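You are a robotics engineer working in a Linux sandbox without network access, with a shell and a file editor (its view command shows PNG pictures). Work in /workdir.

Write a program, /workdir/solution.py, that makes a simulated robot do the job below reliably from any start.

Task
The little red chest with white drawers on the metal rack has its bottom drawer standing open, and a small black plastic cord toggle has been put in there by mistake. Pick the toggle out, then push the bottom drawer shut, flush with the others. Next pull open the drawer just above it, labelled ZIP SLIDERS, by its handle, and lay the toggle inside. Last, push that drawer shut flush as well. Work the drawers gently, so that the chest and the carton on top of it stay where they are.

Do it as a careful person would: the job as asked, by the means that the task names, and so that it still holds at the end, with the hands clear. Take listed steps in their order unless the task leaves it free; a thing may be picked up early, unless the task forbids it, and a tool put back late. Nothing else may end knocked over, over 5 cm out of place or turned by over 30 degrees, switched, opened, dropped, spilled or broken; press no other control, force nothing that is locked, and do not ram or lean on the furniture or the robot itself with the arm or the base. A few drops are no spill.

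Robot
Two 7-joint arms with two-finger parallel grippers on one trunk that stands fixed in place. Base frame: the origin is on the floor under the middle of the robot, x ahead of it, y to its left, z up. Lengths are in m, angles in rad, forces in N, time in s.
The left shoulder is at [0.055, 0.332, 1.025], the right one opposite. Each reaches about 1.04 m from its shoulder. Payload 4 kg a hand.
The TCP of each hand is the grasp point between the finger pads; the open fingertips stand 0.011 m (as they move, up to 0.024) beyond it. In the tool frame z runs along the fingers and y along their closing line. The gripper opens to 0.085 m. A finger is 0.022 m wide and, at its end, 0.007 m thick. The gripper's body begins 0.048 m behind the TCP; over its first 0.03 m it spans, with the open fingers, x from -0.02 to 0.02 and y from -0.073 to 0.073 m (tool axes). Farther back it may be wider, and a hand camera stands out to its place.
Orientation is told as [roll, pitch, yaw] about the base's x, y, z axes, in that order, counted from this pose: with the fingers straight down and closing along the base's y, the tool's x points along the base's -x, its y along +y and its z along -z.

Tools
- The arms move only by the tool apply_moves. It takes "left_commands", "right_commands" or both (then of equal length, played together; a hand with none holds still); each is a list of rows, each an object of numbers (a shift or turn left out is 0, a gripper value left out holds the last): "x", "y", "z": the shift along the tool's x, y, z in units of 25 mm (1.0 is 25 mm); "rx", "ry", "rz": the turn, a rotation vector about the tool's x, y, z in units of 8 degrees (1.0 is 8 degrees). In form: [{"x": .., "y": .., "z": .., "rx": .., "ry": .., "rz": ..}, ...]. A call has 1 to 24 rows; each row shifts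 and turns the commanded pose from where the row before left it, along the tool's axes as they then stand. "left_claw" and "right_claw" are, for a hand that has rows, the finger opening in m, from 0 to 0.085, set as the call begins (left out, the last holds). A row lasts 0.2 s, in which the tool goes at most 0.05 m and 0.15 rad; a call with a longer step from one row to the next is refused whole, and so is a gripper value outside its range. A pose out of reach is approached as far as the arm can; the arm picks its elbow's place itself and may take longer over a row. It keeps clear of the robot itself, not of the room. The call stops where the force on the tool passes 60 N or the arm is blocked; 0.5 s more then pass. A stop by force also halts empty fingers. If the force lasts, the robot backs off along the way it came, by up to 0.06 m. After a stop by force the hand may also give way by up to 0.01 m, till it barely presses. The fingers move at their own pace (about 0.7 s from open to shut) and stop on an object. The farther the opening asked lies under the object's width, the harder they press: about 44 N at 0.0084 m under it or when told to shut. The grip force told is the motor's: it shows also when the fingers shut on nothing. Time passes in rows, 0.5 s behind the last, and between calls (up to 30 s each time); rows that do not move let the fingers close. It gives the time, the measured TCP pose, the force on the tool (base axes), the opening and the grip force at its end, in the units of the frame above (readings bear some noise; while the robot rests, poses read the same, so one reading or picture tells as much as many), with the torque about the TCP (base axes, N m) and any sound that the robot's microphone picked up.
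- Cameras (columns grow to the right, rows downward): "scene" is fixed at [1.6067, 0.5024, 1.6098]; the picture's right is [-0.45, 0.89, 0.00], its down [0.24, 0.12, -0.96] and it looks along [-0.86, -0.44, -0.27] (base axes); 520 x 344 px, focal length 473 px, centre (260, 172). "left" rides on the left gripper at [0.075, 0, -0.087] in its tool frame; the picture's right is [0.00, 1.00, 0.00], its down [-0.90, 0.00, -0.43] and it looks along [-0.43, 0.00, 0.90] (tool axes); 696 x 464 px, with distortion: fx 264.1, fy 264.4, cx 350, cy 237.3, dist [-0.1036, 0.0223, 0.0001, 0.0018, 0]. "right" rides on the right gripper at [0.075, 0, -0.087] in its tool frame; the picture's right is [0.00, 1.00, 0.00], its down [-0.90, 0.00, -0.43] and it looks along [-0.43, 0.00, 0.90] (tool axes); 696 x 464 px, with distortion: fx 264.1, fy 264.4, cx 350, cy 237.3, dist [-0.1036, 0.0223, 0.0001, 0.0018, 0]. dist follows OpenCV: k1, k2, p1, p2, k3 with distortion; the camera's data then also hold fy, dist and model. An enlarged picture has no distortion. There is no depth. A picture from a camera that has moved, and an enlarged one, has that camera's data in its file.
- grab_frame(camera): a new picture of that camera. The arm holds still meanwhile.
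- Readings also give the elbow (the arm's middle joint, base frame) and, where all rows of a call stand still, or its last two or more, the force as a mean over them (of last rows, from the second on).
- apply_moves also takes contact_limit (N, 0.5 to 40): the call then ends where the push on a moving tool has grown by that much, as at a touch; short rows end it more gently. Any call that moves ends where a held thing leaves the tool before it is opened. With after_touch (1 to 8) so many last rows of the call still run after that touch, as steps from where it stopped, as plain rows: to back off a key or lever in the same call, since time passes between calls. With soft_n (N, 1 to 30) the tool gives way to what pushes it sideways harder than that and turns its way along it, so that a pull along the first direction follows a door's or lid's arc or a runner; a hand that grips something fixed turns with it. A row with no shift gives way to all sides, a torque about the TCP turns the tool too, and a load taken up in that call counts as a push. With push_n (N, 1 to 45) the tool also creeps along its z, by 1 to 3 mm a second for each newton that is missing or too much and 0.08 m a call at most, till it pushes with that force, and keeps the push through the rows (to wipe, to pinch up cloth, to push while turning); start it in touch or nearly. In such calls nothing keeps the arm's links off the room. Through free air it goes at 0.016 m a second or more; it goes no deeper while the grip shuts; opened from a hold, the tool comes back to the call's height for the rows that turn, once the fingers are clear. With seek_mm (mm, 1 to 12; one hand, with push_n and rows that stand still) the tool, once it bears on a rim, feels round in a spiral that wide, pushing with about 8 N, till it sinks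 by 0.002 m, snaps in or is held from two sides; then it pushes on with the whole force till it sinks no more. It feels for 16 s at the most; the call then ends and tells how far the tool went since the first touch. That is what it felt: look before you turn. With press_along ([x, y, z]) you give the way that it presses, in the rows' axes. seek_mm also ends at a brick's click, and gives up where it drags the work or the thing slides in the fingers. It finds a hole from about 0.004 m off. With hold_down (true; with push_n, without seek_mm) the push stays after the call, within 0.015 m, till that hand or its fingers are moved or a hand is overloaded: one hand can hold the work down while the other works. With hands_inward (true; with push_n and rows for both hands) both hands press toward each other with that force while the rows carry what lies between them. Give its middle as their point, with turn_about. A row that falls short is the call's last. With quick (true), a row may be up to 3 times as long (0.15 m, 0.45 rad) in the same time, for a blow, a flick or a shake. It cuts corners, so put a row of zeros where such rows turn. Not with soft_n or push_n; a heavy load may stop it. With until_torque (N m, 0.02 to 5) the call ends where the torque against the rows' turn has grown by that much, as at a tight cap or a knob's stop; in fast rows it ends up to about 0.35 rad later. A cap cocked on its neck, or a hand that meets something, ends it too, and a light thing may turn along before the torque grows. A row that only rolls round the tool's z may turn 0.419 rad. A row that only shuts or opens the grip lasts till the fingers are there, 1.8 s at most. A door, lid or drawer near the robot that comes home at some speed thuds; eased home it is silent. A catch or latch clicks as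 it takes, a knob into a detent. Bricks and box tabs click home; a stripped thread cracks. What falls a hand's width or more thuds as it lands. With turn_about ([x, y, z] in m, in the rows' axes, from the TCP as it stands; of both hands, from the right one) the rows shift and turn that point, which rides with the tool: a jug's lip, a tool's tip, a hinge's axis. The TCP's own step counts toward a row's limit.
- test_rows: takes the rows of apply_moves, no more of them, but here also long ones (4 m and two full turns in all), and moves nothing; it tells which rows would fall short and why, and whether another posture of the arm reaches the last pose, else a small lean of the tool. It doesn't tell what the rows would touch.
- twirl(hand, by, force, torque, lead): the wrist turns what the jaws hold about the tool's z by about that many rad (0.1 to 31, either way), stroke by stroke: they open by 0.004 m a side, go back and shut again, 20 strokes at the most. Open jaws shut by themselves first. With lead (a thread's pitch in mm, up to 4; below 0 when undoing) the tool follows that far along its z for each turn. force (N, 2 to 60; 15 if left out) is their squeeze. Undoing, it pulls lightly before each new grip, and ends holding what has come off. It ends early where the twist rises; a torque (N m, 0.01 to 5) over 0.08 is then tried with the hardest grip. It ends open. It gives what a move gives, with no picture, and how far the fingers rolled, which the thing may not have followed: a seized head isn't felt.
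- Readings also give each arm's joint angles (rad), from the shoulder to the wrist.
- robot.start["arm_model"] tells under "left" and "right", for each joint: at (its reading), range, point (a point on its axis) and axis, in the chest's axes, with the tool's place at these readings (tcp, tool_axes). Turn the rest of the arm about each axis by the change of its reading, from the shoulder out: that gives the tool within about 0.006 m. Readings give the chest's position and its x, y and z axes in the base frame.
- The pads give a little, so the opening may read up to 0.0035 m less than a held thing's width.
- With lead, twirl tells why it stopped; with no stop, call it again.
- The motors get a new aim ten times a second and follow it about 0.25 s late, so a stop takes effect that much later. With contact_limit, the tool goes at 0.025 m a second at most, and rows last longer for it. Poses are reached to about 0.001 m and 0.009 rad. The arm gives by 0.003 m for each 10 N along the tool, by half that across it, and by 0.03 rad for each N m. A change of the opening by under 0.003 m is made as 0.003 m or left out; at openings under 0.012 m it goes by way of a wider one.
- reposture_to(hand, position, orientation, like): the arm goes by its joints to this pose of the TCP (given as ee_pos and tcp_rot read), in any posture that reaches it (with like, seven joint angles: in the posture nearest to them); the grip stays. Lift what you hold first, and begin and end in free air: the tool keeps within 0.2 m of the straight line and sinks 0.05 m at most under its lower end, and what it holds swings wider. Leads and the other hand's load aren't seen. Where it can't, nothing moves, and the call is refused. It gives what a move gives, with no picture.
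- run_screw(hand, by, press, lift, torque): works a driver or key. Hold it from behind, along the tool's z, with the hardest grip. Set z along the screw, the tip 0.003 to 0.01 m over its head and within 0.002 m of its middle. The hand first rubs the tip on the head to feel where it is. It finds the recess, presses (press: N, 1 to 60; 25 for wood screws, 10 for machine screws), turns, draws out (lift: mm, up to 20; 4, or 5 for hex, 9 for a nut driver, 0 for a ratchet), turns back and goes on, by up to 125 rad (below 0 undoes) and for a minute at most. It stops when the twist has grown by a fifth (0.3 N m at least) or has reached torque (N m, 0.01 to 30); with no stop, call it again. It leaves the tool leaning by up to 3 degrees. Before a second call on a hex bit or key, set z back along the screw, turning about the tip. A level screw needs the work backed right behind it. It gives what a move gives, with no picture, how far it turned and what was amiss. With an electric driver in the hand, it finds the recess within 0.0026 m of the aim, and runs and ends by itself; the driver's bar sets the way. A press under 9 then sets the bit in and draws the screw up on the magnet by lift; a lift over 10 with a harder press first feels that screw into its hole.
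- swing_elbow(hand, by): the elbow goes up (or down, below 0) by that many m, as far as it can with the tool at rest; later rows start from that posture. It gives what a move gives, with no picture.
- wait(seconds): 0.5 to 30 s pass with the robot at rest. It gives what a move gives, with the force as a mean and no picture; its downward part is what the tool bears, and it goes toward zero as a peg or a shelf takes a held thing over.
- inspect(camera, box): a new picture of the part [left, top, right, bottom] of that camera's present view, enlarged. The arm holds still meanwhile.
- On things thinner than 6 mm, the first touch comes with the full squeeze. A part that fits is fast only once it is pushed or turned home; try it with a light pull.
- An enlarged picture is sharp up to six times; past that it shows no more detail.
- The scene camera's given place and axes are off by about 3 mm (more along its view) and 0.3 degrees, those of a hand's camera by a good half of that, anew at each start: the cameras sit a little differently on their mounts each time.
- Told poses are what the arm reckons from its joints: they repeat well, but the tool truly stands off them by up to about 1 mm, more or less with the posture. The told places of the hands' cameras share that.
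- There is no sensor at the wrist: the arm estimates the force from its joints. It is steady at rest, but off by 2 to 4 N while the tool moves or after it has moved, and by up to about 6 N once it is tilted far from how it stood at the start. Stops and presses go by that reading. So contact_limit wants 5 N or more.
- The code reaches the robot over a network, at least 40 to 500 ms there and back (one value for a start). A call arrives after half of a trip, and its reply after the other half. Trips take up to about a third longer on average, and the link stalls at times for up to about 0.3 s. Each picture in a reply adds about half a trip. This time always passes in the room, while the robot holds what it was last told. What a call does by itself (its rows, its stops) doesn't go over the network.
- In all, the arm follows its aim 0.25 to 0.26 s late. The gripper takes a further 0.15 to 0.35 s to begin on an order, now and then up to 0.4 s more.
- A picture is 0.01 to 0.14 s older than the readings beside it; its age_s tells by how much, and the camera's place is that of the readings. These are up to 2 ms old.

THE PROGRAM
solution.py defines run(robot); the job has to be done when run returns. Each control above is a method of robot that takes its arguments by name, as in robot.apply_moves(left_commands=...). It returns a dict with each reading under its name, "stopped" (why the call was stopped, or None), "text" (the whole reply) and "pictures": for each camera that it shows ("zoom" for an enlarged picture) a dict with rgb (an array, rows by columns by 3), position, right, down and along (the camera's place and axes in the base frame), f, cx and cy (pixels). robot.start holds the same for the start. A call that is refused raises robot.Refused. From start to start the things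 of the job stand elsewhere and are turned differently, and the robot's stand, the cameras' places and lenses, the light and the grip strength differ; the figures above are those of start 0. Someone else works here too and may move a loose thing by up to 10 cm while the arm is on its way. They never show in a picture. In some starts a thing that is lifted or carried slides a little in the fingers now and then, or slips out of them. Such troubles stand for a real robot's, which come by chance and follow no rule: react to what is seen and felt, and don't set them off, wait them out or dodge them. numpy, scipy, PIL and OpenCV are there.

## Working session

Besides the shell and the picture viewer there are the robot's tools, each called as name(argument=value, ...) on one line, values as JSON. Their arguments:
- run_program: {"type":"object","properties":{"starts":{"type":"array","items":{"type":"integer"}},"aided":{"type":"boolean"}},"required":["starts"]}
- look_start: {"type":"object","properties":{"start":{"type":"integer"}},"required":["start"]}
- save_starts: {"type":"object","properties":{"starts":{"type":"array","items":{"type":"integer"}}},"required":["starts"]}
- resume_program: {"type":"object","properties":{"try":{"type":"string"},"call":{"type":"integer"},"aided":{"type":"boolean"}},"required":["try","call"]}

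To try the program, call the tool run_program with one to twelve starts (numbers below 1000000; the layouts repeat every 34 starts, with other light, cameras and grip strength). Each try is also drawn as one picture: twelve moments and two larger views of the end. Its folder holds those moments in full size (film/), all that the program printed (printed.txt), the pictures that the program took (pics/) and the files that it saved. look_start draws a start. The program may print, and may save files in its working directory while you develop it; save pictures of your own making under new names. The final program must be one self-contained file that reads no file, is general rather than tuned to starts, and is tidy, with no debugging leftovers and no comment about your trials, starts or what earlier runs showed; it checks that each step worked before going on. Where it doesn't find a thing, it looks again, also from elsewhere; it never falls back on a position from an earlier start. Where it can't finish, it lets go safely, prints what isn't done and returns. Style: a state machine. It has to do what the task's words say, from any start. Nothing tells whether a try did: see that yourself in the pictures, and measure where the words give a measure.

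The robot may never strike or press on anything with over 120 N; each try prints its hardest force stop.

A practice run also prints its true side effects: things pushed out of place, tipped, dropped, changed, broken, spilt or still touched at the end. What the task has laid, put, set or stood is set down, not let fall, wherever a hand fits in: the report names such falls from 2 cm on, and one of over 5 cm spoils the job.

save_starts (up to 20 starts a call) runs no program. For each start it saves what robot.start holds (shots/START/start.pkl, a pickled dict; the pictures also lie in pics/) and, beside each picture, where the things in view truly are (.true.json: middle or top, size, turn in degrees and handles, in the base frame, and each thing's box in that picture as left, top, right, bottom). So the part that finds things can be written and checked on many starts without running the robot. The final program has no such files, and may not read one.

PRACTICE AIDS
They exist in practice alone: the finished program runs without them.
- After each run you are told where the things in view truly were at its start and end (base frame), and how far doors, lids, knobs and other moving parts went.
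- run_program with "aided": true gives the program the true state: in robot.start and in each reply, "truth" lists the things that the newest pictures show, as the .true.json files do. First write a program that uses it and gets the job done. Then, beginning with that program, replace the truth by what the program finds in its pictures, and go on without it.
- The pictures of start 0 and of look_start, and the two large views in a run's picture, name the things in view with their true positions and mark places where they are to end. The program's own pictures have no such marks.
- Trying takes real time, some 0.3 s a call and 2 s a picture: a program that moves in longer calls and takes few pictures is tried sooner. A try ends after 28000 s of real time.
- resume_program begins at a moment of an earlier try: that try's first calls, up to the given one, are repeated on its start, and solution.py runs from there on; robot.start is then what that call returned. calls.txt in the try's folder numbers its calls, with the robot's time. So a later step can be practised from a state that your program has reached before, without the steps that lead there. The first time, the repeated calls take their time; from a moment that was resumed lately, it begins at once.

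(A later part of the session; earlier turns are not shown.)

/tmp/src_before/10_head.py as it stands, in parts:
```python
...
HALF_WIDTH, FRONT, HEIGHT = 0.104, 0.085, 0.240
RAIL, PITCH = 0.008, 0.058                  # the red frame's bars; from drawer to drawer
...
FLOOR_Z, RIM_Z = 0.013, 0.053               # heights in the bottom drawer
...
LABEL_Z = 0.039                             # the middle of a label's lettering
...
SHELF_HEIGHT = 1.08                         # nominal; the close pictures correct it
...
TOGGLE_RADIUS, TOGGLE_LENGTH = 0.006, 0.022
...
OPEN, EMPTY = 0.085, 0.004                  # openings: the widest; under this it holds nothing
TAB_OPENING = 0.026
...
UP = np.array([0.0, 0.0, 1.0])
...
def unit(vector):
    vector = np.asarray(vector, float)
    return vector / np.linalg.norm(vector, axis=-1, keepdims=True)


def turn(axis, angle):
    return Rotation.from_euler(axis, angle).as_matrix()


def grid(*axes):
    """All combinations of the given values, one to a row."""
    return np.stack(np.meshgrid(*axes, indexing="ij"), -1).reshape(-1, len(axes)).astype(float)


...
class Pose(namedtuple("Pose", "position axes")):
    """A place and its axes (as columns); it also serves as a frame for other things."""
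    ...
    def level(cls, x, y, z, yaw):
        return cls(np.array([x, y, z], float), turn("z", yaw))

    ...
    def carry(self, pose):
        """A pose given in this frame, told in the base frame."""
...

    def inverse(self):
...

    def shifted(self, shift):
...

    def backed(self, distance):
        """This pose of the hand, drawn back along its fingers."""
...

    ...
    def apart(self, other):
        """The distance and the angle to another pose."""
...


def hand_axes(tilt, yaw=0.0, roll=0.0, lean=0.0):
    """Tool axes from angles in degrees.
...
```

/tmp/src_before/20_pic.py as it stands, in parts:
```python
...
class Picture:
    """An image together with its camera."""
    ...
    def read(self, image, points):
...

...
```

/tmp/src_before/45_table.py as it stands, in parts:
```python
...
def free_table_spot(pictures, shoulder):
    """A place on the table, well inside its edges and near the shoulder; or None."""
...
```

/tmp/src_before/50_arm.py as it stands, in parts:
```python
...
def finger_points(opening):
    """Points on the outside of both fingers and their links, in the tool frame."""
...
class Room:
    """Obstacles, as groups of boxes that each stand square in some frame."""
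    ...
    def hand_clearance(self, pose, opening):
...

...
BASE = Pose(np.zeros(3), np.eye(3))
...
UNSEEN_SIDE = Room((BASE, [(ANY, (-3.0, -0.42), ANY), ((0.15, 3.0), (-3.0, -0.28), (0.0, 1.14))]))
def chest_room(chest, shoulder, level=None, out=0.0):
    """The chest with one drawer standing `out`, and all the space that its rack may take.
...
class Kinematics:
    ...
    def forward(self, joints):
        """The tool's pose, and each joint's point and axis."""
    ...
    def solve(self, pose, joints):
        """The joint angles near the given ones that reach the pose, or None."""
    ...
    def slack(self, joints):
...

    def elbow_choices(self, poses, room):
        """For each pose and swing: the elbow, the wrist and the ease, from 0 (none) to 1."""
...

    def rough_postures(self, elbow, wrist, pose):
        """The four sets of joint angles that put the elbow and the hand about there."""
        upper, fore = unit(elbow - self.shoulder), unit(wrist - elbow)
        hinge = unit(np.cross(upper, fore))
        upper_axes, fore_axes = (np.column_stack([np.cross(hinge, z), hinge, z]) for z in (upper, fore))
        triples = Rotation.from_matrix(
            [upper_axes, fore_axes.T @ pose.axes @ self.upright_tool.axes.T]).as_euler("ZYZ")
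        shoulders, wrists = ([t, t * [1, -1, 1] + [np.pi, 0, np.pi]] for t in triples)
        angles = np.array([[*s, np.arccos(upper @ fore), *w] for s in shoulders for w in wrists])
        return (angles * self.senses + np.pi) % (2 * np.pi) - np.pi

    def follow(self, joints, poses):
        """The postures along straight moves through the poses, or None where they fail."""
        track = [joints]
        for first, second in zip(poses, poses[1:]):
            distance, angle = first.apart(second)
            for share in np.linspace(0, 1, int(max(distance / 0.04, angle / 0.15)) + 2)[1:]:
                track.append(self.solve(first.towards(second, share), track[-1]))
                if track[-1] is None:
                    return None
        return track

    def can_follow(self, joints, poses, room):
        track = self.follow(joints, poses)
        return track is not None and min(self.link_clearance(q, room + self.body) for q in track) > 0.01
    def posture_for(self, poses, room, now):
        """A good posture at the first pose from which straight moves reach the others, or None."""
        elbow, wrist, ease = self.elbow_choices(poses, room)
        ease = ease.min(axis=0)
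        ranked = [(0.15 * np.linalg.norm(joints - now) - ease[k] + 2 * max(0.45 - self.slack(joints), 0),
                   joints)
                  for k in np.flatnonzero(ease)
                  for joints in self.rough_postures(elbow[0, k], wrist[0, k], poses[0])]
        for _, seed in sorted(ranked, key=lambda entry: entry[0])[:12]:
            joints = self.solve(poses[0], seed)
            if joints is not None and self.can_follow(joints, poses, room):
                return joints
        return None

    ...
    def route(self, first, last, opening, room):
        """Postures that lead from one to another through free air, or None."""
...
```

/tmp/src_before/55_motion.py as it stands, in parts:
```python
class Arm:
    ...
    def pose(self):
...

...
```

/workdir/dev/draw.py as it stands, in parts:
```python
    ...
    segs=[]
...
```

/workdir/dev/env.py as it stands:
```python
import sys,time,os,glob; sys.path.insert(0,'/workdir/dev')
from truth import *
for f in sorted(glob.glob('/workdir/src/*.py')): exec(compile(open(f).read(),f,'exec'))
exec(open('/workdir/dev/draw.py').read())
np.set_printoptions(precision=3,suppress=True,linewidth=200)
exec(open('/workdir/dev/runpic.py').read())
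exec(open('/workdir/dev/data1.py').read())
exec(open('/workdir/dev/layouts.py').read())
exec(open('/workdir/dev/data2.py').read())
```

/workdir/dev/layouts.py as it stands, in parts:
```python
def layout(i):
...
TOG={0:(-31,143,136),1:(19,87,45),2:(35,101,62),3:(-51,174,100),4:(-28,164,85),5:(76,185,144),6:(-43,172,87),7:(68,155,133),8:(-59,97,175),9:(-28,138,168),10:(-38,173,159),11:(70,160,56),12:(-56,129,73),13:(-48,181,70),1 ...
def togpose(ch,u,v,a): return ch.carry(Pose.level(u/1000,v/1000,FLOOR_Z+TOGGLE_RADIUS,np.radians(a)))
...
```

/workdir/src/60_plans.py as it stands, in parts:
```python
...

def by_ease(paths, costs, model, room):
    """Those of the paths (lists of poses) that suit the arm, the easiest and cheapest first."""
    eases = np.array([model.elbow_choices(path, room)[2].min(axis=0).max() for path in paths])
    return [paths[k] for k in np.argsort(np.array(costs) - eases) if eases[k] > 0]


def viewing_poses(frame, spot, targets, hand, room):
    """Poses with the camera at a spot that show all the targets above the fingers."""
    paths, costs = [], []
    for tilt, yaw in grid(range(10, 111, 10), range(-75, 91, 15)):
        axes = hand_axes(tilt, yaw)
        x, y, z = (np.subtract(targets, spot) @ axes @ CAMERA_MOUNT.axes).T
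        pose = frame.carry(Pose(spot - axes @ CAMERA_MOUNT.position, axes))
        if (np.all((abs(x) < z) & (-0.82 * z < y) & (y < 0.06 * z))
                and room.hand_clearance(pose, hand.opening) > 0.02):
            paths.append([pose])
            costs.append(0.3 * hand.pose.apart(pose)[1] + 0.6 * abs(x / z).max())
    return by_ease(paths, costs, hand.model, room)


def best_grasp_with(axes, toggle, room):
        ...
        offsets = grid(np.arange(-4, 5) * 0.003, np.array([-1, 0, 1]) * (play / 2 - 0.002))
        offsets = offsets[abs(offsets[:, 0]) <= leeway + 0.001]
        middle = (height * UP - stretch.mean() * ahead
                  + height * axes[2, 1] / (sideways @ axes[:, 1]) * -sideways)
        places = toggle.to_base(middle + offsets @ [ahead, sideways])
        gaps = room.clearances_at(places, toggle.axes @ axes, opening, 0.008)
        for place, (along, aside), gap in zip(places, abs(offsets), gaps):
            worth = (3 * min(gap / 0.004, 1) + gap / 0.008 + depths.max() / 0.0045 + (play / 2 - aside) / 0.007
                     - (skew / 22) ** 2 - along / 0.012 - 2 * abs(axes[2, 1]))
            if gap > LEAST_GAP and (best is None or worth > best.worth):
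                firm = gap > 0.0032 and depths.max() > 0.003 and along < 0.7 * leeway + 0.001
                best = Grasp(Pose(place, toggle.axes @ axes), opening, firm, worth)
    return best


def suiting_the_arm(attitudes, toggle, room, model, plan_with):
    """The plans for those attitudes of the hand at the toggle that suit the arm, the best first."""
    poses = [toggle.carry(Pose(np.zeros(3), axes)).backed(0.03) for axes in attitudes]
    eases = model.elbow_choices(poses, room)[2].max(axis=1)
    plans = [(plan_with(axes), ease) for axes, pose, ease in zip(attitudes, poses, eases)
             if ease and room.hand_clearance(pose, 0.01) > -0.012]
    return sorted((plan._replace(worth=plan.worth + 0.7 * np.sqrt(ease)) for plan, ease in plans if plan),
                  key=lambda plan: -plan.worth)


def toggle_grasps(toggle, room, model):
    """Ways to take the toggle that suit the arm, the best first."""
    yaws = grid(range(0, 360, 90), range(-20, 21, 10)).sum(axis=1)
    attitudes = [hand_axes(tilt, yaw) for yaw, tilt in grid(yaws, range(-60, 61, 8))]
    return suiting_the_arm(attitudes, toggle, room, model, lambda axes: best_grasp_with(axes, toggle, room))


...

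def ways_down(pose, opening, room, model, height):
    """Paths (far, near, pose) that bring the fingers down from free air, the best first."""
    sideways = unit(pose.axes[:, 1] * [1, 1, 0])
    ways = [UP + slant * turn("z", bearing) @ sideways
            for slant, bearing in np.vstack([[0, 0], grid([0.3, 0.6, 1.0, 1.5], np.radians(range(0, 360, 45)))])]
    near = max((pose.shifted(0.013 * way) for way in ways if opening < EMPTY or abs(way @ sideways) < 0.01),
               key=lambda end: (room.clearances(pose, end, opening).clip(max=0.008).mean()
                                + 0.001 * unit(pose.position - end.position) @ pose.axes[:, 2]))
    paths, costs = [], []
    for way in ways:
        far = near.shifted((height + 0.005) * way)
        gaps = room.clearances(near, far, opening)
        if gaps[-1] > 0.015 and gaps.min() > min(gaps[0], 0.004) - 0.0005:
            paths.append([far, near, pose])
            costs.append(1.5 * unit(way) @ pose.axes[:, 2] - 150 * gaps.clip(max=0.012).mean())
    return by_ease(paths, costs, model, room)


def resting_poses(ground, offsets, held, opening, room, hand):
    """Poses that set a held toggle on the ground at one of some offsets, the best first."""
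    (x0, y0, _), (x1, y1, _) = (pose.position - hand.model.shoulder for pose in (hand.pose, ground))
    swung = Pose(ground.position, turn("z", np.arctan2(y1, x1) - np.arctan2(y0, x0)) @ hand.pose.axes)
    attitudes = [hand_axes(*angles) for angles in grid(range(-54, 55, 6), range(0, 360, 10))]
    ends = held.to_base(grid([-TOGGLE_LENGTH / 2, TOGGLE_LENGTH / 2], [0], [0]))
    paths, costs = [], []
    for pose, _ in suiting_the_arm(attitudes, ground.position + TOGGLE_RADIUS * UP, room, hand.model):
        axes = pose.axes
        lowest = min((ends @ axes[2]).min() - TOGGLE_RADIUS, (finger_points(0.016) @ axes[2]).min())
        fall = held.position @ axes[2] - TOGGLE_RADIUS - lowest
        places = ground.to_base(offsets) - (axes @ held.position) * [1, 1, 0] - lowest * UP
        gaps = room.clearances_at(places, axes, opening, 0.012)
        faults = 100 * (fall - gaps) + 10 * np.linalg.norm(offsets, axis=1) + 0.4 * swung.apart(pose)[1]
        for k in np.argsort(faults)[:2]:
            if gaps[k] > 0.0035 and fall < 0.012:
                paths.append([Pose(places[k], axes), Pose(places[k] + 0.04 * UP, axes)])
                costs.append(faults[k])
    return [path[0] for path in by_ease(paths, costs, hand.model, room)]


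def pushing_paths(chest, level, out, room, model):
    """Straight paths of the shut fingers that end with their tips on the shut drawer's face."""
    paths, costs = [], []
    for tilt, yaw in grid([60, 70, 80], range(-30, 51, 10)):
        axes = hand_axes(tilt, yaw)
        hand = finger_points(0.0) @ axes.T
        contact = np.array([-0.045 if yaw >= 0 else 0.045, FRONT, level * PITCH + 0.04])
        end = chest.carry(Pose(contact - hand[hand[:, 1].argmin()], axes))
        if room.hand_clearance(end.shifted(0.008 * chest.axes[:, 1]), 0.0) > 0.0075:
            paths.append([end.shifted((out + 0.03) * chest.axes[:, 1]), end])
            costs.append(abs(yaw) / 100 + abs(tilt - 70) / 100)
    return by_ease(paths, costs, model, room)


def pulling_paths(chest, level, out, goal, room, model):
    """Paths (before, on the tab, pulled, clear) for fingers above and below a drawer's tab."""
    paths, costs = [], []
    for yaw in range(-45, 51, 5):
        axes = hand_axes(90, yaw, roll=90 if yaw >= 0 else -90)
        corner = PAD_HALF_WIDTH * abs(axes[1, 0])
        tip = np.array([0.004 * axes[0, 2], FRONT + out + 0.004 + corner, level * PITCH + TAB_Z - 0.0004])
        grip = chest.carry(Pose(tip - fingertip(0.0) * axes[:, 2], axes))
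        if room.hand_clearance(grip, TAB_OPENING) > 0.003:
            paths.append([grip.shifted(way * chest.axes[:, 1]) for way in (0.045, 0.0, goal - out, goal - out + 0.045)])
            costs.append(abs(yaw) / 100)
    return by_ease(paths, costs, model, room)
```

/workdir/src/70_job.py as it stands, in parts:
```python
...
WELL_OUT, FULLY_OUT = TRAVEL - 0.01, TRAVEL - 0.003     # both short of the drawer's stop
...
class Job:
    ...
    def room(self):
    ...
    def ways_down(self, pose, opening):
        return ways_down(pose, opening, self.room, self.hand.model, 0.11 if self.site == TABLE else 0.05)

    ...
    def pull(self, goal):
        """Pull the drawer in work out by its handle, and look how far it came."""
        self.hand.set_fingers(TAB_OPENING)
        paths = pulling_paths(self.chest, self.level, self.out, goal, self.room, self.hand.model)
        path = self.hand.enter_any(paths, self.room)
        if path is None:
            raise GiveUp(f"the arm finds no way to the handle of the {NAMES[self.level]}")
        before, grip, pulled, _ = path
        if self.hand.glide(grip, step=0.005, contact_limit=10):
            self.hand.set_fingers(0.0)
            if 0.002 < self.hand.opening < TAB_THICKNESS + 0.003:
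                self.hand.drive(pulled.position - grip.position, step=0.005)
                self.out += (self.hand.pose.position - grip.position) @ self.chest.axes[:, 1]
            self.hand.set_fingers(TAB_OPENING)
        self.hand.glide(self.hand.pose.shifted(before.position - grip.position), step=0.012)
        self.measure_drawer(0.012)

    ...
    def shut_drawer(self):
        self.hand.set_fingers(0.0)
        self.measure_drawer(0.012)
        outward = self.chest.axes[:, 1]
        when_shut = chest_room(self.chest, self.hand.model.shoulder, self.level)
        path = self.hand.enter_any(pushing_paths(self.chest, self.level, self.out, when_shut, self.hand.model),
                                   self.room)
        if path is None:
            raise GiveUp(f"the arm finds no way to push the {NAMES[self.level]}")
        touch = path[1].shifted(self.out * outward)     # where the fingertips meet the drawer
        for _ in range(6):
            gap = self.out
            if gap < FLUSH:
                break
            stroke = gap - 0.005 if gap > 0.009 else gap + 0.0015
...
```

```bash
cd /workdir; python - <<'E'
def sub(f,a,b):
    s=open(f).read(); assert s.count(a)==1,(f,a,s.count(a)); open(f,'w').write(s.replace(a,b))
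J='src/70_job.py'; P='src/60_plans.py'
s=open(P).read()
a=s.index('def suiting_the_arm('); b=s.index('def toggle_grasps(')
s=s[:a]+'''def suiting_the_arm(attitudes, frame, room, model):
    """Those attitudes of the hand at a frame's origin that suit the arm, each with its ease."""
    poses = [frame.carry(Pose(np.zeros(3), axes)).backed(0.03) for axes in attitudes]
    eases = model.elbow_choices(poses, room)[2].max(axis=1)
    return [(axes, ease) for axes, pose, ease in zip(attitudes, poses, eases)
            if ease and room.hand_clearance(pose, 0.01) > -0.012]


def best_plans(attitudes, toggle, room, model, plan_with):
    """The plans that can be made with those attitudes of the hand at the toggle, the best first."""
    plans = [(plan_with(axes), ease) for axes, ease in suiting_the_arm(attitudes, toggle, room, model)]
    return sorted((plan._replace(worth=plan.worth + 0.7 * np.sqrt(ease)) for plan, ease in plans if plan),
                  key=lambda plan: -plan.worth)


'''+s[b:]
s=s.replace('return suiting_the_arm(attitudes, toggle, room, model, lambda','return best_plans(attitudes, toggle, room, model, lambda')
open(P,'w').write(s)
sub(P,'''    swung = Pose(ground.position, turn("z", np.arctan2(y1, x1) - np.arctan2(y0, x0)) @ hand.pose.axes)
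    attitudes = [hand_axes(*angles) for angles in grid(range(-54, 55, 6), range(0, 360, 10))]
''','''    swung = BASE._replace(axes=turn("z", np.arctan2(y1, x1) - np.arctan2(y0, x0)) @ hand.pose.axes)
    attitudes = [hand_axes(*angles) for angles in grid(range(-54, 55, 6), range(0, 360, 10))]
''')
sub(P,'''    for pose, _ in suiting_the_arm(attitudes, ground.position + TOGGLE_RADIUS * UP, room, hand.model):
        axes = pose.axes
''','''    for axes, _ in suiting_the_arm(attitudes, BASE.shifted(ground.position), room, hand.model):
''')
sub(P,'''        faults = 100 * (fall - gaps) + 10 * np.linalg.norm(offsets, axis=1) + 0.4 * swung.apart(pose)[1]
''','''        twist = Rotation.from_matrix(swung.T @ axes).magnitude()    # beyond what the arm's swing gives
        faults = 100 * (fall - gaps) + 10 * np.linalg.norm(offsets, axis=1) + 0.4 * twist
''')
sub(P,'''    swung = BASE._replace(axes=turn("z", np.arctan2(y1, x1) - np.arctan2(y0, x0)) @ hand.pose.axes)
''','''    swung = turn("z", np.arctan2(y1, x1) - np.arctan2(y0, x0)) @ hand.pose.axes
''')
sub(P,'''- along / 0.012 - 2 * abs(axes[2, 1]))''','''- along / 0.012 - 2 * abs(axes[2, 1]) - 0.3 * abs(axes[2, 0]))''')
E
cat > /tmp/t13.py <<'E'
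exec(open('/workdir/dev/env.py').read())
exec(open('/tmp/src_before/60_plans.py').read().split('def resting_poses(')[1].split('def pushing_paths')[0].join(['def old_rest(','']))
class H: pass
tot=np.zeros(4)
for i in range(int(sys.argv[1]),34,2):
    s,ch,m,out=layout(i); t0=time.time()
    pics=[Picture(s['pictures'][k]) for k in ('left','right')]
    spot=free_table_spot(pics,m.shoulder)
    if spot is None: print(i,'no spot'); continue
    away=spot-m.shoulder; table=Pose.level(*spot,np.arctan2(away[1],away[0])+np.pi/2)
    tr=Room((table, [((-0.6, 0.6), (-0.6, 0.3), (-1.0, -0.03))]))
    room0=chest_room(ch,m.shoulder,0,out-0.001)+tr; room1=chest_room(ch,m.shoulder,1,0.115)+tr
    def first(paths,room,now):
        for k,p in enumerate(itertools.islice(paths,12)):
            q=m.posture_for(p,room,now)
            if q is not None: return q,p
        return None,None
    def pick(tg,room,now,h):
        for g in [g for g in toggle_grasps(tg,room,m) if g.firm][:20]:
            q,p=first(ways_down(g.pose,g.opening,room,m,h)[:3],room,now)
            if q is not None: return q,g
        return None,None
    u,v,a=TOG[i]; tg=togpose(ch,u,v,a); q,g=pick(tg,room0,m.rest,0.05)
    if q is None: tg=togpose(ch,u*0.3,140,a); q,g=pick(tg,room0,m.rest,0.05)
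    line='%2d spot %s'%(i,spot[:2].round(2))
    for n,which in enumerate((lambda *a:old_rest(*a[:-1],m),resting_poses)):
        def lay(q,g,tg,ground,offs,room,hh):
            h=H(); h.model=m; h.pose=m.forward(q)[0]; held=g.pose.inverse().carry(tg); op=round(g.opening-0.004,3)
            t1=time.process_time(); P=which(ground,offs,held,op,room,h); dt=time.process_time()-t1
            q2,p=first((w for x in P for w in ways_down(x,op,room,m,hh)[:2]),room,q)
            if q2 is None: return None,None,' FAIL',0
            r=m.route(q,q2,op,room)
            return q2,p[2].carry(held),' %s/%.1f/%.0fs g%.0f t%.0f'%(None if r is None else len(r),abs(q2-q).max(),dt,1000*room.hand_clearance(p[2],op),np.degrees(np.arccos(-p[2].axes[2,2]))),0 if r is None else len(r)
        q2,t2,txt,k=lay(q,g,tg,table,np.zeros((1,3)),room0,0.11); line+=' |'+txt; tot[2*n]+=k
        t2=Pose.level(*t2.position,t2.yaw)
        q3,g3=pick(t2,room1,q2,0.11)
        ground=ch.carry(Pose.level(0,FRONT+0.0575,PITCH+FLOOR_Z,0))
        _,_,txt,k=lay(q3,g3,t2,ground,grid([-0.04, 0, 0.04], [-0.024, -0.012, 0, 0.012], [0]),room1,0.05); line+=' ; tilt%.0f o%.0f'%(np.degrees(np.arccos(-g3.pose.axes[2,2])),1000*g3.opening)+txt; tot[2*n+1]+=k
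    print(line,flush=True)
print(tot)
E
(python /tmp/t13.py 0 > /tmp/o0 2>&1 &  python /tmp/t13.py 1 > /tmp/o1 2>&1; wait); cat /tmp/o0 /tmp/o1
```

```text
 0 spot [0.48 0.31] | 4/1.6/1s g32 t18 ; tilt20 o26 4/1.4/3s g12 t24 | 2/0.8/1s g32 t24 ; tilt20 o26 2/0.8/1s g12 t24
 2 spot [0.53 0.31] | 7/3.3/1s g32 t36 ; tilt28 o26 8/4.1/4s g12 t30 | 3/1.1/1s g32 t36 ; tilt28 o36 4/2.1/1s g13 t42
 4 spot [0.43 0.31] | 6/3.2/1s g32 t12 ; tilt12 o26 3/1.4/3s g11 t18 | 2/0.7/1s g32 t18 ; tilt12 o36 3/1.1/1s g13 t18
 6 spot [0.52 0.31] | 6/2.9/1s g32 t24 ; tilt20 o26 4/1.4/4s g12 t30 | 3/1.1/1s g32 t30 ; tilt28 o26 2/0.7/1s g12 t30
 8 spot [0.58 0.3 ] | 5/2.8/1s g32 t42 ; tilt28 o36 3/1.4/5s g8 t36 | 9/4.1/1s g32 t42 ; tilt36 o26 4/1.9/1s g10 t36
10 spot [0.53 0.26] | 6/3.1/1s g32 t18 ; tilt12 o36 3/1.4/3s g12 t30 | 3/1.1/1s g32 t24 ; tilt20 o26 5/2.9/1s g12 t30
12 spot [0.53 0.31] | 3/1.0/1s g32 t24 ; tilt20 o26 3/1.0/4s g12 t24 | 2/0.9/1s g32 t24 ; tilt28 o26 2/0.8/1s g13 t24
14 spot [0.48 0.3 ] | 2/1.0/1s g32 t30 ; tilt20 o26 3/1.5/3s g16 t24 | 2/0.7/1s g32 t30 ; tilt20 o36 4/2.1/1s g12 t42
16 spot [0.48 0.31] | 7/3.3/1s g31 t36 ; tilt20 o26 2/1.0/3s g17 t30 | 2/1.0/1s g31 t36 ; tilt20 o26 4/1.6/1s g13 t36
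18 spot [0.47 0.3 ] | 2/0.7/1s g32 t18 ; tilt20 o26 3/1.1/3s g17 t30 | 7/3.4/1s g32 t24 ; tilt20 o36 7/3.8/1s g12 t42
20 spot [0.48 0.3 ] | 6/3.2/1s g32 t48 ; tilt20 o26 4/2.3/4s g11 t30 | 6/3.1/1s g32 t36 ; tilt20 o26 5/2.1/1s g11 t30
22 spot [0.53 0.3 ] | 3/1.1/1s g32 t24 ; tilt20 o26 3/1.5/5s g11 t30 | 3/1.1/1s g32 t24 ; tilt20 o26 3/1.5/2s g11 t30
24 spot [0.58 0.31] | 5/2.4/1s g18 t54 ; tilt36 o36 4/2.0/4s g14 t42 | 3/1.0/1s g31 t42 ; tilt36 o36 2/0.9/2s g14 t42
26 spot [0.48 0.31] | 2/1.0/1s g33 t18 ; tilt20 o36 4/1.6/6s g15 t42 | 2/0.9/1s g33 t18 ; tilt20 o36 4/1.8/2s g12 t42
28 spot [0.53 0.25] | 6/2.5/1s g18 t54 ; tilt20 o36 4/1.8/4s g12 t42 | 2/1.0/1s g32 t30 ; tilt20 o36 2/0.8/1s g12 t36
30 spot [0.48 0.3 ] | 5/2.6/1s g32 t42 ; tilt20 o36 4/2.1/4s g15 t30 | 2/1.0/1s g32 t42 ; tilt20 o26 2/0.8/1s g17 t30
32 spot [0.48 0.3 ] | 6/2.7/1s g18 t54 ; tilt20 o36 5/2.1/4s g12 t42 | 7/3.3/1s g32 t30 ; tilt20 o26 None/3.4/1s g11 t30
[81. 64. 60. 55.]
 1 spot [0.48 0.3 ] | 6/2.4/1s g31 t36 ; tilt20 o36 4/1.9/4s g12 t42 | 3/1.0/1s g32 t24 ; tilt20 o36 2/0.6/1s g12 t42
 3 spot [0.48 0.31] | 3/1.1/1s g32 t18 ; tilt20 o26 4/1.9/3s g17 t30 | 2/1.0/1s g32 t18 ; tilt20 o26 2/1.0/1s g12 t30
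5 no spot
 7 spot [0.43 0.31] | 3/1.3/1s g32 t30 ; tilt12 o26 6/3.0/3s g13 t30 | 10/3.1/1s g32 t30 ; tilt12 o26 None/3.2/1s g13 t30
 9 spot [0.47 0.3 ] | 6/3.1/1s g31 t36 ; tilt20 o36 8/4.2/4s g13 t36 | 8/3.9/1s g31 t36 ; tilt20 o26 4/1.6/1s g12 t24
11 spot [0.53 0.26] | 6/3.0/1s g32 t30 ; tilt12 o26 3/1.1/4s g13 t30 | 2/0.7/1s g32 t30 ; tilt12 o36 2/0.9/1s g14 t36
13 spot [0.43 0.3 ] | 3/1.2/1s g33 t12 ; tilt12 o26 4/2.0/3s g13 t24 | 2/1.0/1s g33 t18 ; tilt12 o36 3/1.3/1s g15 t24
15 spot [0.53 0.25] | 5/2.8/1s g32 t42 ; tilt12 o36 3/1.4/3s g16 t36 | None/3.8/1s g32 t42 ; tilt12 o26 3/1.1/1s g13 t36
17 spot [ 0.59 -0.09] | 5/2.3/1s g32 t18 ; tilt4 o36 6/2.9/3s g15 t30 | 2/0.9/1s g32 t18 ; tilt4 o36 3/1.3/1s g11 t30
19 spot [ 0.59 -0.1 ] | 2/1.2/1s g32 t18 ; tilt4 o36 5/2.4/3s g15 t30 | 2/1.0/1s g32 t18 ; tilt4 o36 5/2.4/1s g15 t30
21 spot [0.43 0.31] | 7/3.1/1s g31 t36 ; tilt12 o26 3/1.0/6s g13 t30 | 6/3.3/1s g32 t24 ; tilt20 o36 4/2.1/2s g13 t36
23 spot [0.53 0.3 ] | 7/3.3/1s g31 t36 ; tilt28 o26 2/0.8/5s g12 t36 | 3/1.1/1s g31 t42 ; tilt28 o26 5/2.7/2s g12 t30
25 spot [0.48 0.3 ] | 5/2.6/1s g31 t36 ; tilt20 o36 5/2.1/4s g12 t42 | 2/0.9/1s g32 t24 ; tilt20 o26 5/2.2/1s g11 t30
27 spot [0.48 0.31] | 7/3.2/1s g30 t12 ; tilt20 o26 3/1.2/4s g12 t24 | 2/0.9/1s g38 t18 ; tilt20 o26 4/1.6/2s g13 t36
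29 spot [0.43 0.31] | 6/3.1/1s g32 t18 ; tilt12 o26 3/1.2/4s g13 t24 | 3/1.1/1s g32 t24 ; tilt12 o36 4/1.4/2s g13 t18
31 spot [0.52 0.3 ] | 6/2.8/1s g32 t24 ; tilt20 o26 6/2.9/4s g12 t30 | 2/0.8/1s g32 t24 ; tilt28 o26 2/0.8/1s g12 t30
33 spot [0.42 0.31] | 6/2.9/1s g31 t18 ; tilt12 o36 5/2.5/4s g15 t24 | 2/0.9/1s g32 t12 ; tilt12 o36 2/0.7/2s g10 t30
[83. 70. 51. 50.]
```

```bash
cd /workdir; sed -e 's/for i in range(int(sys.argv\[1\]),34,2):/for i in (8,18,32,7,15,9):/' -e 's/            r=m.route(q,q2,op,room)/            r=m.route(q,q2,op,room); print("   ",q.round(2),"->",q2.round(2))/' -e 's/enumerate((lambda \*a:old_rest(\*a\[:-1\],m),resting_poses))/enumerate((resting_poses,))/' /tmp/t13.py > /tmp/t14.py; echo 'print(m.low,m.high)' >> /tmp/t14.py; python /tmp/t14.py
```

```text
    [-2.64 -0.89 -2.12  0.41  0.    1.89  1.85] -> [-2.38 -1.18  1.96  1.21  1.79  1.49  1.37]
    [ 0.68  0.96  0.16  0.98  2.35 -0.97  1.34] -> [ 0.81  0.75  1.66  0.81  2.55 -1.62 -0.52]
 8 spot [0.58 0.3 ] | 9/4.1/1s g32 t42 ; tilt36 o26 4/1.9/2s g10 t36
    [-2.36 -0.59 -1.41  1.23  2.59 -1.6  -0.24] -> [-2.33 -1.15  1.97  0.97  1.42  1.49  1.6 ]
    [-2.63 -1.13  2.12  0.8   0.69  1.23  0.61] -> [-2.27 -0.66 -1.64  0.99 -0.08  1.61 -0.98]
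18 spot [0.47 0.3 ] | 7/3.4/1s g32 t24 ; tilt20 o36 7/3.8/2s g12 t42
    [-2.18 -0.69 -1.38  1.21  2.58 -1.51 -0.36] -> [-2.33 -1.15  1.96  1.07  1.54  1.49  1.5 ]
    [-2.64 -1.18  2.    0.78  0.81  1.28  0.58] -> [ 0.73  0.48  1.03  0.86  0.03  1.73 -1.02]
32 spot [0.48 0.3 ] | 7/3.3/1s g32 t30 ; tilt20 o26 None/3.4/1s g11 t30
    [-2.17 -0.66 -1.22  1.38  2.59 -1.46 -0.22] -> [-2.38 -1.1   1.91  1.29  1.55  1.43  1.49]
    [-2.38 -1.15  1.98  0.85  1.17  1.46  2.13] -> [0.84 0.39 1.26 1.07 0.08 1.67 2.1 ]
 7 spot [0.43 0.31] | 10/3.1/1s g32 t30 ; tilt12 o26 None/3.2/1s g13 t30
    [-2.64 -0.82 -2.03  0.65  0.03  1.83  1.8 ] -> [ 1.13  1.14 -0.73  0.86  1.37  1.57  1.21]
    [ 1.09  0.97  0.62  0.87  2.55 -1.23  0.44] -> [ 0.74  0.73  1.74  0.93  2.66 -1.64 -0.61]
15 spot [0.53 0.25] | None/3.8/1s g32 t42 ; tilt12 o26 3/1.1/1s g13 t36
    [-2.82 -0.61 -2.43  0.67 -0.04  1.95  1.63] -> [ 1.03  1.18 -1.01  0.87  1.53  1.57  1.36]
    [ 0.99  0.93  0.31  0.91  2.59 -1.11  0.94] -> [ 0.77  0.53  1.4   0.89  2.83 -1.74 -0.66]
 9 spot [0.47 0.3 ] | 8/3.9/1s g31 t36 ; tilt20 o26 4/1.6/1s g12 t24
[41. 18.  0.  0.]
[-3.054 -2.199 -3.054  0.035 -3.054 -2.042 -3.054] [3.054 2.199 3.054 2.531 3.054 2.042 3.054]
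```

```bash
cd /workdir; python - <<'E'
def sub(f,a,b,n=1):
    s=open(f).read(); assert s.count(a)==n,(f,a,s.count(a)); open(f,'w').write(s.replace(a,b))
J='src/70_job.py'; P='src/60_plans.py'; A='src/50_arm.py'
s=open(A).read()
a=s.index('    def rough_postures('); b=s.index('    def follow(')
s=s[:a]+'''    def rough_postures(self, elbow, wrist, pose):
        """The four sets of joint angles that put the hand about at a pose, for each of some elbows."""
        upper, fore = unit(elbow - self.shoulder), unit(wrist - elbow)
        hinge = unit(np.cross(upper, fore))
        upper_axes, fore_axes = (np.stack([np.cross(hinge, z), hinge, z], -1) for z in (upper, fore))
        hand_turn = fore_axes.transpose(0, 2, 1) @ pose.axes @ self.upright_tool.axes.T
        triples = (Rotation.from_matrix(axes).as_euler("ZYZ") for axes in (upper_axes, hand_turn))
        shoulders, wrists = ([t, t * [1, -1, 1] + [np.pi, 0, np.pi]] for t in triples)
        bend = np.arccos((upper * fore).sum(axis=1))
        angles = np.array([np.column_stack([s, bend, w]) for s in shoulders for w in wrists])
        return (angles * self.senses + np.pi) % (2 * np.pi) - np.pi

    def ranked_postures(self, poses, room, now):
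        """Rough postures at the first pose that suit all poses, and their costs; the cheapest first."""
        elbow, wrist, ease = self.elbow_choices(poses, room)
        easy = ease.min(axis=0) > 0
        if not easy.any():
            return [], [np.inf]
        joints = self.rough_postures(elbow[0, easy], wrist[0, easy], poses[0])
        costs = (0.2 * np.linalg.norm(joints - now, axis=2) - ease.min(axis=0)[easy]
                 + 2 * np.maximum(0.45 - self.slack(joints), 0))
        return joints.reshape(-1, 7)[costs.ravel().argsort()], np.sort(costs.ravel())

'''+s[b:]
a=s.index('        elbow, wrist, ease = self.elbow_choices(poses, room)\n        ease = ease.min(axis=0)'); b=s.index('            joints = self.solve(poses[0], seed)')
s=s[:a]+'''        for seed in self.ranked_postures(poses, room, now)[0][:12]:
'''+s[b:]
open(A,'w').write(s)
sub(P,'''def by_ease(paths, costs, model, room):
    """Those of the paths (lists of poses) that suit the arm, the easiest and cheapest first."""
    eases = np.array([model.elbow_choices(path, room)[2].min(axis=0).max() for path in paths])
    return [paths[k] for k in np.argsort(np.array(costs) - eases) if eases[k] > 0]
''','''def by_ease(paths, costs, hand, room):
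    """Those of the paths (lists of poses) that suit the arm, the easiest and cheapest first."""
    costs = [cost + hand.model.ranked_postures(path, room, hand.joints)[1][0] for path, cost in zip(paths, costs)]
    return [paths[k] for k in np.argsort(costs) if np.isfinite(costs[k])]
''')
sub(P,'by_ease(paths, costs, hand.model, room)','by_ease(paths, costs, hand, room)',2)
sub(P,'by_ease(paths, costs, model, room)','by_ease(paths, costs, hand, room)',3)
sub(P,'def ways_down(pose, opening, room, model, height)','def ways_down(pose, opening, room, hand, height)')
sub(P,'def pushing_paths(chest, level, out, room, model)','def pushing_paths(chest, level, out, room, hand)')
sub(P,'''        hand = finger_points(0.0) @ axes.T''','''        fingers = finger_points(0.0) @ axes.T''')
sub(P,'''contact - hand[hand[:, 1].argmin()]''','''contact - fingers[fingers[:, 1].argmin()]''')
sub(P,'def pulling_paths(chest, level, out, goal, room, model)','def pulling_paths(chest, level, out, goal, room, hand)')
sub(P,'''    (x0, y0, _), (x1, y1, _) = (pose.position - hand.model.shoulder for pose in (hand.pose, ground))
    swung = turn("z", np.arctan2(y1, x1) - np.arctan2(y0, x0)) @ hand.pose.axes
''','')
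sub(P,'''        twist = Rotation.from_matrix(swung.T @ axes).magnitude()    # beyond what the arm's swing gives
''','')
sub(P,' + 0.4 * twist','')
sub(P,'0.3 * hand.pose.apart(pose)[1] + 0.6','0.1 * hand.pose.apart(pose)[1] + 0.6')
sub(J,'ways_down(pose, opening, self.room, self.hand.model, 0.11','ways_down(pose, opening, self.room, self.hand, 0.11')
sub(J,'self.out, goal, self.room, self.hand.model)','self.out, goal, self.room, self.hand)')
sub(J,'''pushing_paths(self.chest, self.level, self.out, when_shut, self.hand.model),
                                   self.room)''','''pushing_paths(self.chest, self.level, self.out, when_shut, self.hand), self.room)''')
E
cat > /tmp/t13.py <<'E'
# whole-job dry run of the planners: pieces of each journey
exec(open('/workdir/dev/env.py').read())
class H:
    def __init__(s,m,q): s.model=m; s.joints=q; s.opening=OPEN
    @property
    def pose(s): return s.model.forward(s.joints)[0]
tot=Counter()
for i in (range(int(sys.argv[1]),34,2) if len(sys.argv)==2 else map(int,sys.argv[2:])):
    s,ch,m,out=layout(i); t0=time.time(); out-=0.0013
    pics=[Picture(s['pictures'][k]) for k in ('left','right')]
    spot=free_table_spot(pics,m.shoulder)
    if spot is None: spot=np.array([0.59,-0.1,0.75])
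    away=spot-m.shoulder; table=Pose.level(*spot,np.arctan2(away[1],away[0])+np.pi/2)
    tr=Room((table, [((-0.6, 0.6), (-0.6, 0.3), (-1.0, -0.03))]))
    h=H(m,np.array(s['right_joint angles'])+np.eye(7)[0]*m.senses[0]*0.55); line='%2d'%i
    def go(name,paths,room):
        global line
        for k,p in enumerate(itertools.islice(paths,12)):
            q=m.posture_for(p,room,h.joints)
            if q is None: continue
            r=m.route(h.joints,q,h.opening,room)
            if r is None: line+=' %s:NOROUTE'%name; continue
            line+=' %s%d%s%s'%(name,len(r),'F' if q[1]*h.joints[1]<0 else '','W' if q[5]*h.joints[5]<0 else '')+('(%d)'%k if k else ''); tot[name]+=len(r); tot['flip']+=q[1]*h.joints[1]<0; tot['wflip']+=q[5]*h.joints[5]<0
            h.joints=q; return p
    def view(name,frame,spots,targets,room):
        global line
        for sp in spots:
            if go(name,viewing_poses(frame,sp,targets,h,room),room): return
            line+=' '+name+'-'
    def measure(lv,o):
        face,height=FRONT+o,lv*PITCH+LABEL_Z
        view('m',ch,[(u, face + v, height + z) for u, v, z in ((-0.07, 0.2, 0.14), (-0.14, 0.2, 0.13), (0.03, 0.2, 0.14))],[(-0.06, face, height - 0.02), (0.06, face, height - 0.02),(-0.09, FRONT, 0.17), (0.09, FRONT, 0.17)],R(lv,o))
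    R=lambda lv,o:chest_room(ch,m.shoulder,lv,o)+tr
    G=lambda lv,o:ch.carry(Pose.level(0,FRONT+o/2,lv*PITCH+FLOOR_Z,0))
    def look_d(lv,o):
        f=o/2; h.opening=OPEN; view('d',G(lv,o),[(-0.02, f, 0.2), (-0.05, f + 0.03, 0.22), (0.03, f + 0.07, 0.15)],grid([-0.085, 0.085], [-f, f - 0.01], [0.0]),R(lv,o))
    def look_t(room):
        h.opening=OPEN; view('t',table,[(0.0, 0.08, 0.3), (0.0, 0.16, 0.32)],grid([-0.1, 0.1], [-0.1, 0.1], [0.0]),room)
    def pick(tg,room,hh):
        for g in [g for g in toggle_grasps(tg,room,m) if g.firm][:20]:
            h.opening=g.opening
            if go('g',ways_down(g.pose,g.opening,room,h,hh)[:3],room): return g
    def lay(name,g,tg,ground,offs,room,hh):
        global line
        held=g.pose.inverse().carry(tg); op=h.opening=round(g.opening-0.004,3)
        t1=time.process_time(); P=resting_poses(ground,offs,held,op,room,h); dt=time.process_time()-t1
        p=go(name,(w for x in P for w in ways_down(x,op,room,h,hh)[:2]),room)
        line+='[%.0fs g%.0f]'%(dt,1000*room.hand_clearance(p[2],op))
        return p[2].carry(held)
    def shut(lv,o):
        global line
        h.opening=0.0; measure(lv,o)
        p=go('S',pushing_paths(ch,lv,o,chest_room(ch,m.shoulder,lv),h),R(lv,o))
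        if not p: line+=' NOPUSH'; return
        h.joints=m.follow(h.joints,p+[p[1].shifted(0.045*ch.axes[:,1])])[-1]; measure(lv,0.005)
        if not go('s',[[p[1].shifted(0.03*ch.axes[:,1]),p[1]]],R(lv,0.005)): line+=' NOPUSH2'
        measure(lv,0.0)
    frame=Pose.level(m.shoulder[0]+0.39,m.shoulder[1]+0.2,SHELF_HEIGHT,np.radians(5))
    view('c',frame,[(0,0,0.26)],grid([-0.3, 0.3], [-0.4], [0.02, 0.28]),UNSEEN_SIDE)
    measure(0,out); look_d(0,out)
    u,v,a=TOG[i]; tg=togpose(ch,u,v,a); g=pick(tg,R(0,out),0.05)
    if g is None: tg=togpose(ch,u*0.3,140,a); g=pick(tg,R(0,out),0.05)
    t2=lay('CARRY',g,tg,table,np.zeros((1,3)),R(0,out),0.11); t2=Pose.level(*t2.position,t2.yaw)
    look_t(R(0,out)); shut(0,out)
    h.opening=TAB_OPENING; p=go('O',pulling_paths(ch,1,0.0,WELL_OUT,R(1,0.0),h),R(1,0.0))
    if p: h.joints=m.follow(h.joints,p)[-1]
    else: line+=' NOPULL'
    measure(1,0.115); look_t(R(1,0.115)); g=pick(t2,R(1,0.115),0.11)
    lay('BACK',g,t2,G(1,0.115),grid([-0.04, 0, 0.04], [-0.024, -0.012, 0, 0.012], [0]),R(1,0.115),0.05)
    look_d(1,0.115); shut(1,0.115)
    print(line,flush=True)
print(dict(tot))
E
(python /tmp/t13.py 0 > /tmp/o0 2>&1 &  python /tmp/t13.py 1 > /tmp/o1 2>&1; wait); cat /tmp/o0 /tmp/o1
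```

```text
 0 c8F m1 d1 g8 CARRY2[1s g32] t5 m4 S1 m1 s1 m1 O5W m3 t2 g7 BACK2[2s g17] d- d6 m1 S1 m1 s1 m1
 2 c5 m1 d2 g6 CARRY2[1s g32] t4 m4 S1 m1 s1 m1 O3 m3 t3 g3 BACK5[2s g13] d- d1 m1 S1 m1 s1 m1
 4 c4 m1 d1 g6 CARRY2[2s g32] t3 m5 S1 m1 s1 m1 O3 m4 t4 g2 BACK3[2s g13] d7 m2 S2 m1 s1 m1
 6 c3 m1 d2 g6 CARRY2[1s g32] t4 m4 S1 m1 s1 m1 O3 m3 t3 g5 BACK3[1s g12] d- d6 m2 S1 m1 s1 m1
 8 c3 m- m1 d- d1 g6 CARRY2[1s g32] t4 m- m4 S1 m2 s2 m2 O6W m4 t5W g5 BACK7[1s g10] d- d- d- m7 S1 m1 s1 m1
10 c3 m1 d2 g6 CARRY2[1s g32] t4 m4 S1 m1 s1 m1 O3 m3 t3 g4 BACK8[1s g12] d7 m3 S1 m1 s1 m1
12 c5 m1 d1 g6 CARRY3[1s g32] t4 m4 S1 m1 s1 m1 O3 m3 t3 g5 BACK3[2s g12] d- d6 m1 S1 m1 s1 m1
14 c7F m1 d1 g7 CARRY2[1s g32] t4 m4 S1 m1 s1 m1 O3 m3 t3 g3 BACK4[2s g12] d1 m2 S1 m1 s1 m1
16 c5 m1 d1 g7 CARRY2[1s g31] t4 m4 S1 m1 s1 m1 O3 m3 t3 g3 BACK4[2s g11] d1 m2 S1 m1 s1 m1
18 c3 m1 d1 g7W CARRY2[1s g32] t4 m5W S1 m1 s1 m1 O3 m3 t3 g5W BACK2[2s g12] d6 m6W S1 m1 s1 m1
20 c3 m1 d1 g2 CARRY2[1s g32] t2 m4 S1 m1 s1 m1 O3 m3 t3 g3 BACK4[1s g11] d1 m2 S1 m1 s1 m1
22 c4 m1 d1 g4 CARRY2[1s g32] t1 m4 S1 m1 s1 m1 O3 m3 t3 g3 BACK5[2s g12] d- d1 m1 S1 m1 s1 m1
24 c5 m1 d1 g7 CARRY2[1s g31] t4 m4 S1 m1 s1 m1 O5W m3 t5W g3 BACK2[1s g14] d- d1 m1 S1 m1 s1 m1
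26 c4 m1 d1 g4 CARRY2[1s g31] t1 m4 S1 m1 s1 m1 O3 m3 t3 g2 BACK5[1s g12] d2 m2 S1 m1 s1 m1
28 c7F m1 d2 g6 CARRY2[1s g32] t5 m5 S1 m1 s1 m1 O3 m3 t3 g1 BACK2[1s g12] d1 m2 S1 m1 s1 m1
30 c4 m1 d1 g2 CARRY2[1s g34] t3 m4 S1 m1 s1 m1 O3 m3 t3 g5 BACK2[1s g17] d7 m2 S1 m1 s1 m1
32 c3 m1 d1 g7 CARRY2[1s g32] t4 m4 S1 m1 s1 m1 O5W m3 t5W g2 BACK5[1s g11] d- d1 m1 S1 m1 s1 m1
{'c': 76, 'flip': np.int64(3), 'wflip': np.int64(11), 'm': 249, 'd': 76, 'g': 158, 'CARRY': 35, 't': 117, 'S': 35, 's': 35, 'O': 60, 'BACK': 66}
 1 c4 m1 d1 g7 CARRY2[1s g32] t4 m5 S1 m1 s1 m1 O5W m3 t5W g2 BACK2[2s g12] d- d1 m1 S1 m1 s1 m1
 3 c4 m1 d1 g7 CARRY2[1s g32] t4 m5 S1 m1 s1 m1 O3 m3 t3 g5 BACK2[2s g17] d7 m2 S1 m1 s1 m1
 5 c4 m2 d2 g6 CARRY2[2s g32] t2 m6 S1 m2 s2 m2 O3 m3 t4F g3 BACK5F[2s g15] d7 m2 S1 m3 s4 m3
 7 c3 m1 d1 g7 CARRY2[1s g33] t4 m6 S1 m1 s1 m1 O3 m3 t4 g5 BACK2[2s g13] d7 m2 S1 m1 s1 m1
 9 c4 m1 d1 g6 CARRY3[1s g31] t3 m4 S1 m1 s1 m1 O5W m3 t5W g5 BACK8[1s g12] d- d7 m1 S1 m1 s1 m1
11 c8F m1 d2 g7 CARRY2[1s g33] t4 m5 S1 m1 s1 m1 O3 m3 t3 g1 BACK2[1s g14] d- d1 m1 S1 m1 s1 m1
13 c3 m1 d1 g6 CARRY2[1s g33] t3 m6 S1 m1 s1 m1 O3 m3 t4 g2 BACK3[2s g15] d7 m2 S1 m1 s1 m1
15 c3 m1 d2 g6 CARRY2[1s g32] t3 m4 S1 m1 s1 m1 O3 m3 t3 g6 BACK3[1s g18] d- d1 m2 S1 m1 s1 m1
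17 c4 m2 d2 g6 CARRY2[2s g32] t2 m5W S1 m1 s1 m1 O3 m3 t3F g5F BACK3F[2s g11] d1 m2 S1 m2 s1 m1
19 c4 m2 d2 g3 CARRY2[3s g32] t6 m4 S1 m2 s2 m2 O3 m3 t4F g4 BACK4F[2s g15] d7 m2 S1 m1 s1 m1
21 c3 m1 d1 g7 CARRY2[2s g32] t4 m6 S1 m1 s1 m1 O3 m3 t4 g2 BACK2[2s g10] d1 m2 S1 m1 s1 m1
23 c5 m1 d2 g6 CARRY3[1s g31] t4 m4 S1 m1 s1 m1 O3 m3 t3 g5 BACK2[2s g15] d- d6 m2 S1 m1 s1 m1
25 c4 m1 d1 g7 CARRY2[1s g32] t4 m4 S1 m1 s1 m1 O5W m3 t5W g2 BACK5[1s g11] d- d1 m1 S1 m1 s1 m1
27 c4 m1 d1 g:NOROUTE g5(1) CARRY3[1s g38] t1 m4 S1 m1 s1 m1 O5W m3 t5W g1 BACK3[1s g13] d- d1 m1 S1 m1 s1 m1
29 c3 m1 d1 g6 CARRY3[1s g32] t4 m5 S1 m1 s1 m1 O3 m3 t4 g2 BACK3[2s g13] d7 m2 S1 m1 s1 m1
31 c3 m1 d2 g7 CARRY2[1s g32] t4 m4 S1 m1 s1 m1 O3 m3 t3 g5 BACK3[1s g12] d- d6 m2 S1 m1 s1 m1
33 c4 m1 d1 g8 CARRY2[1s g31] t4 m5 S1 m1 s1 m1 O3 m3 t4 g2 BACK2[1s g10] d1 m2 S1 m1 s1 m1
{'c': 67, 'flip': np.int64(8), 'wflip': np.int64(9), 'm': 259, 'd': 93, 'g': 164, 'CARRY': 38, 't': 126, 'S': 34, 's': 39, 'O': 59, 'BACK': 54}
```

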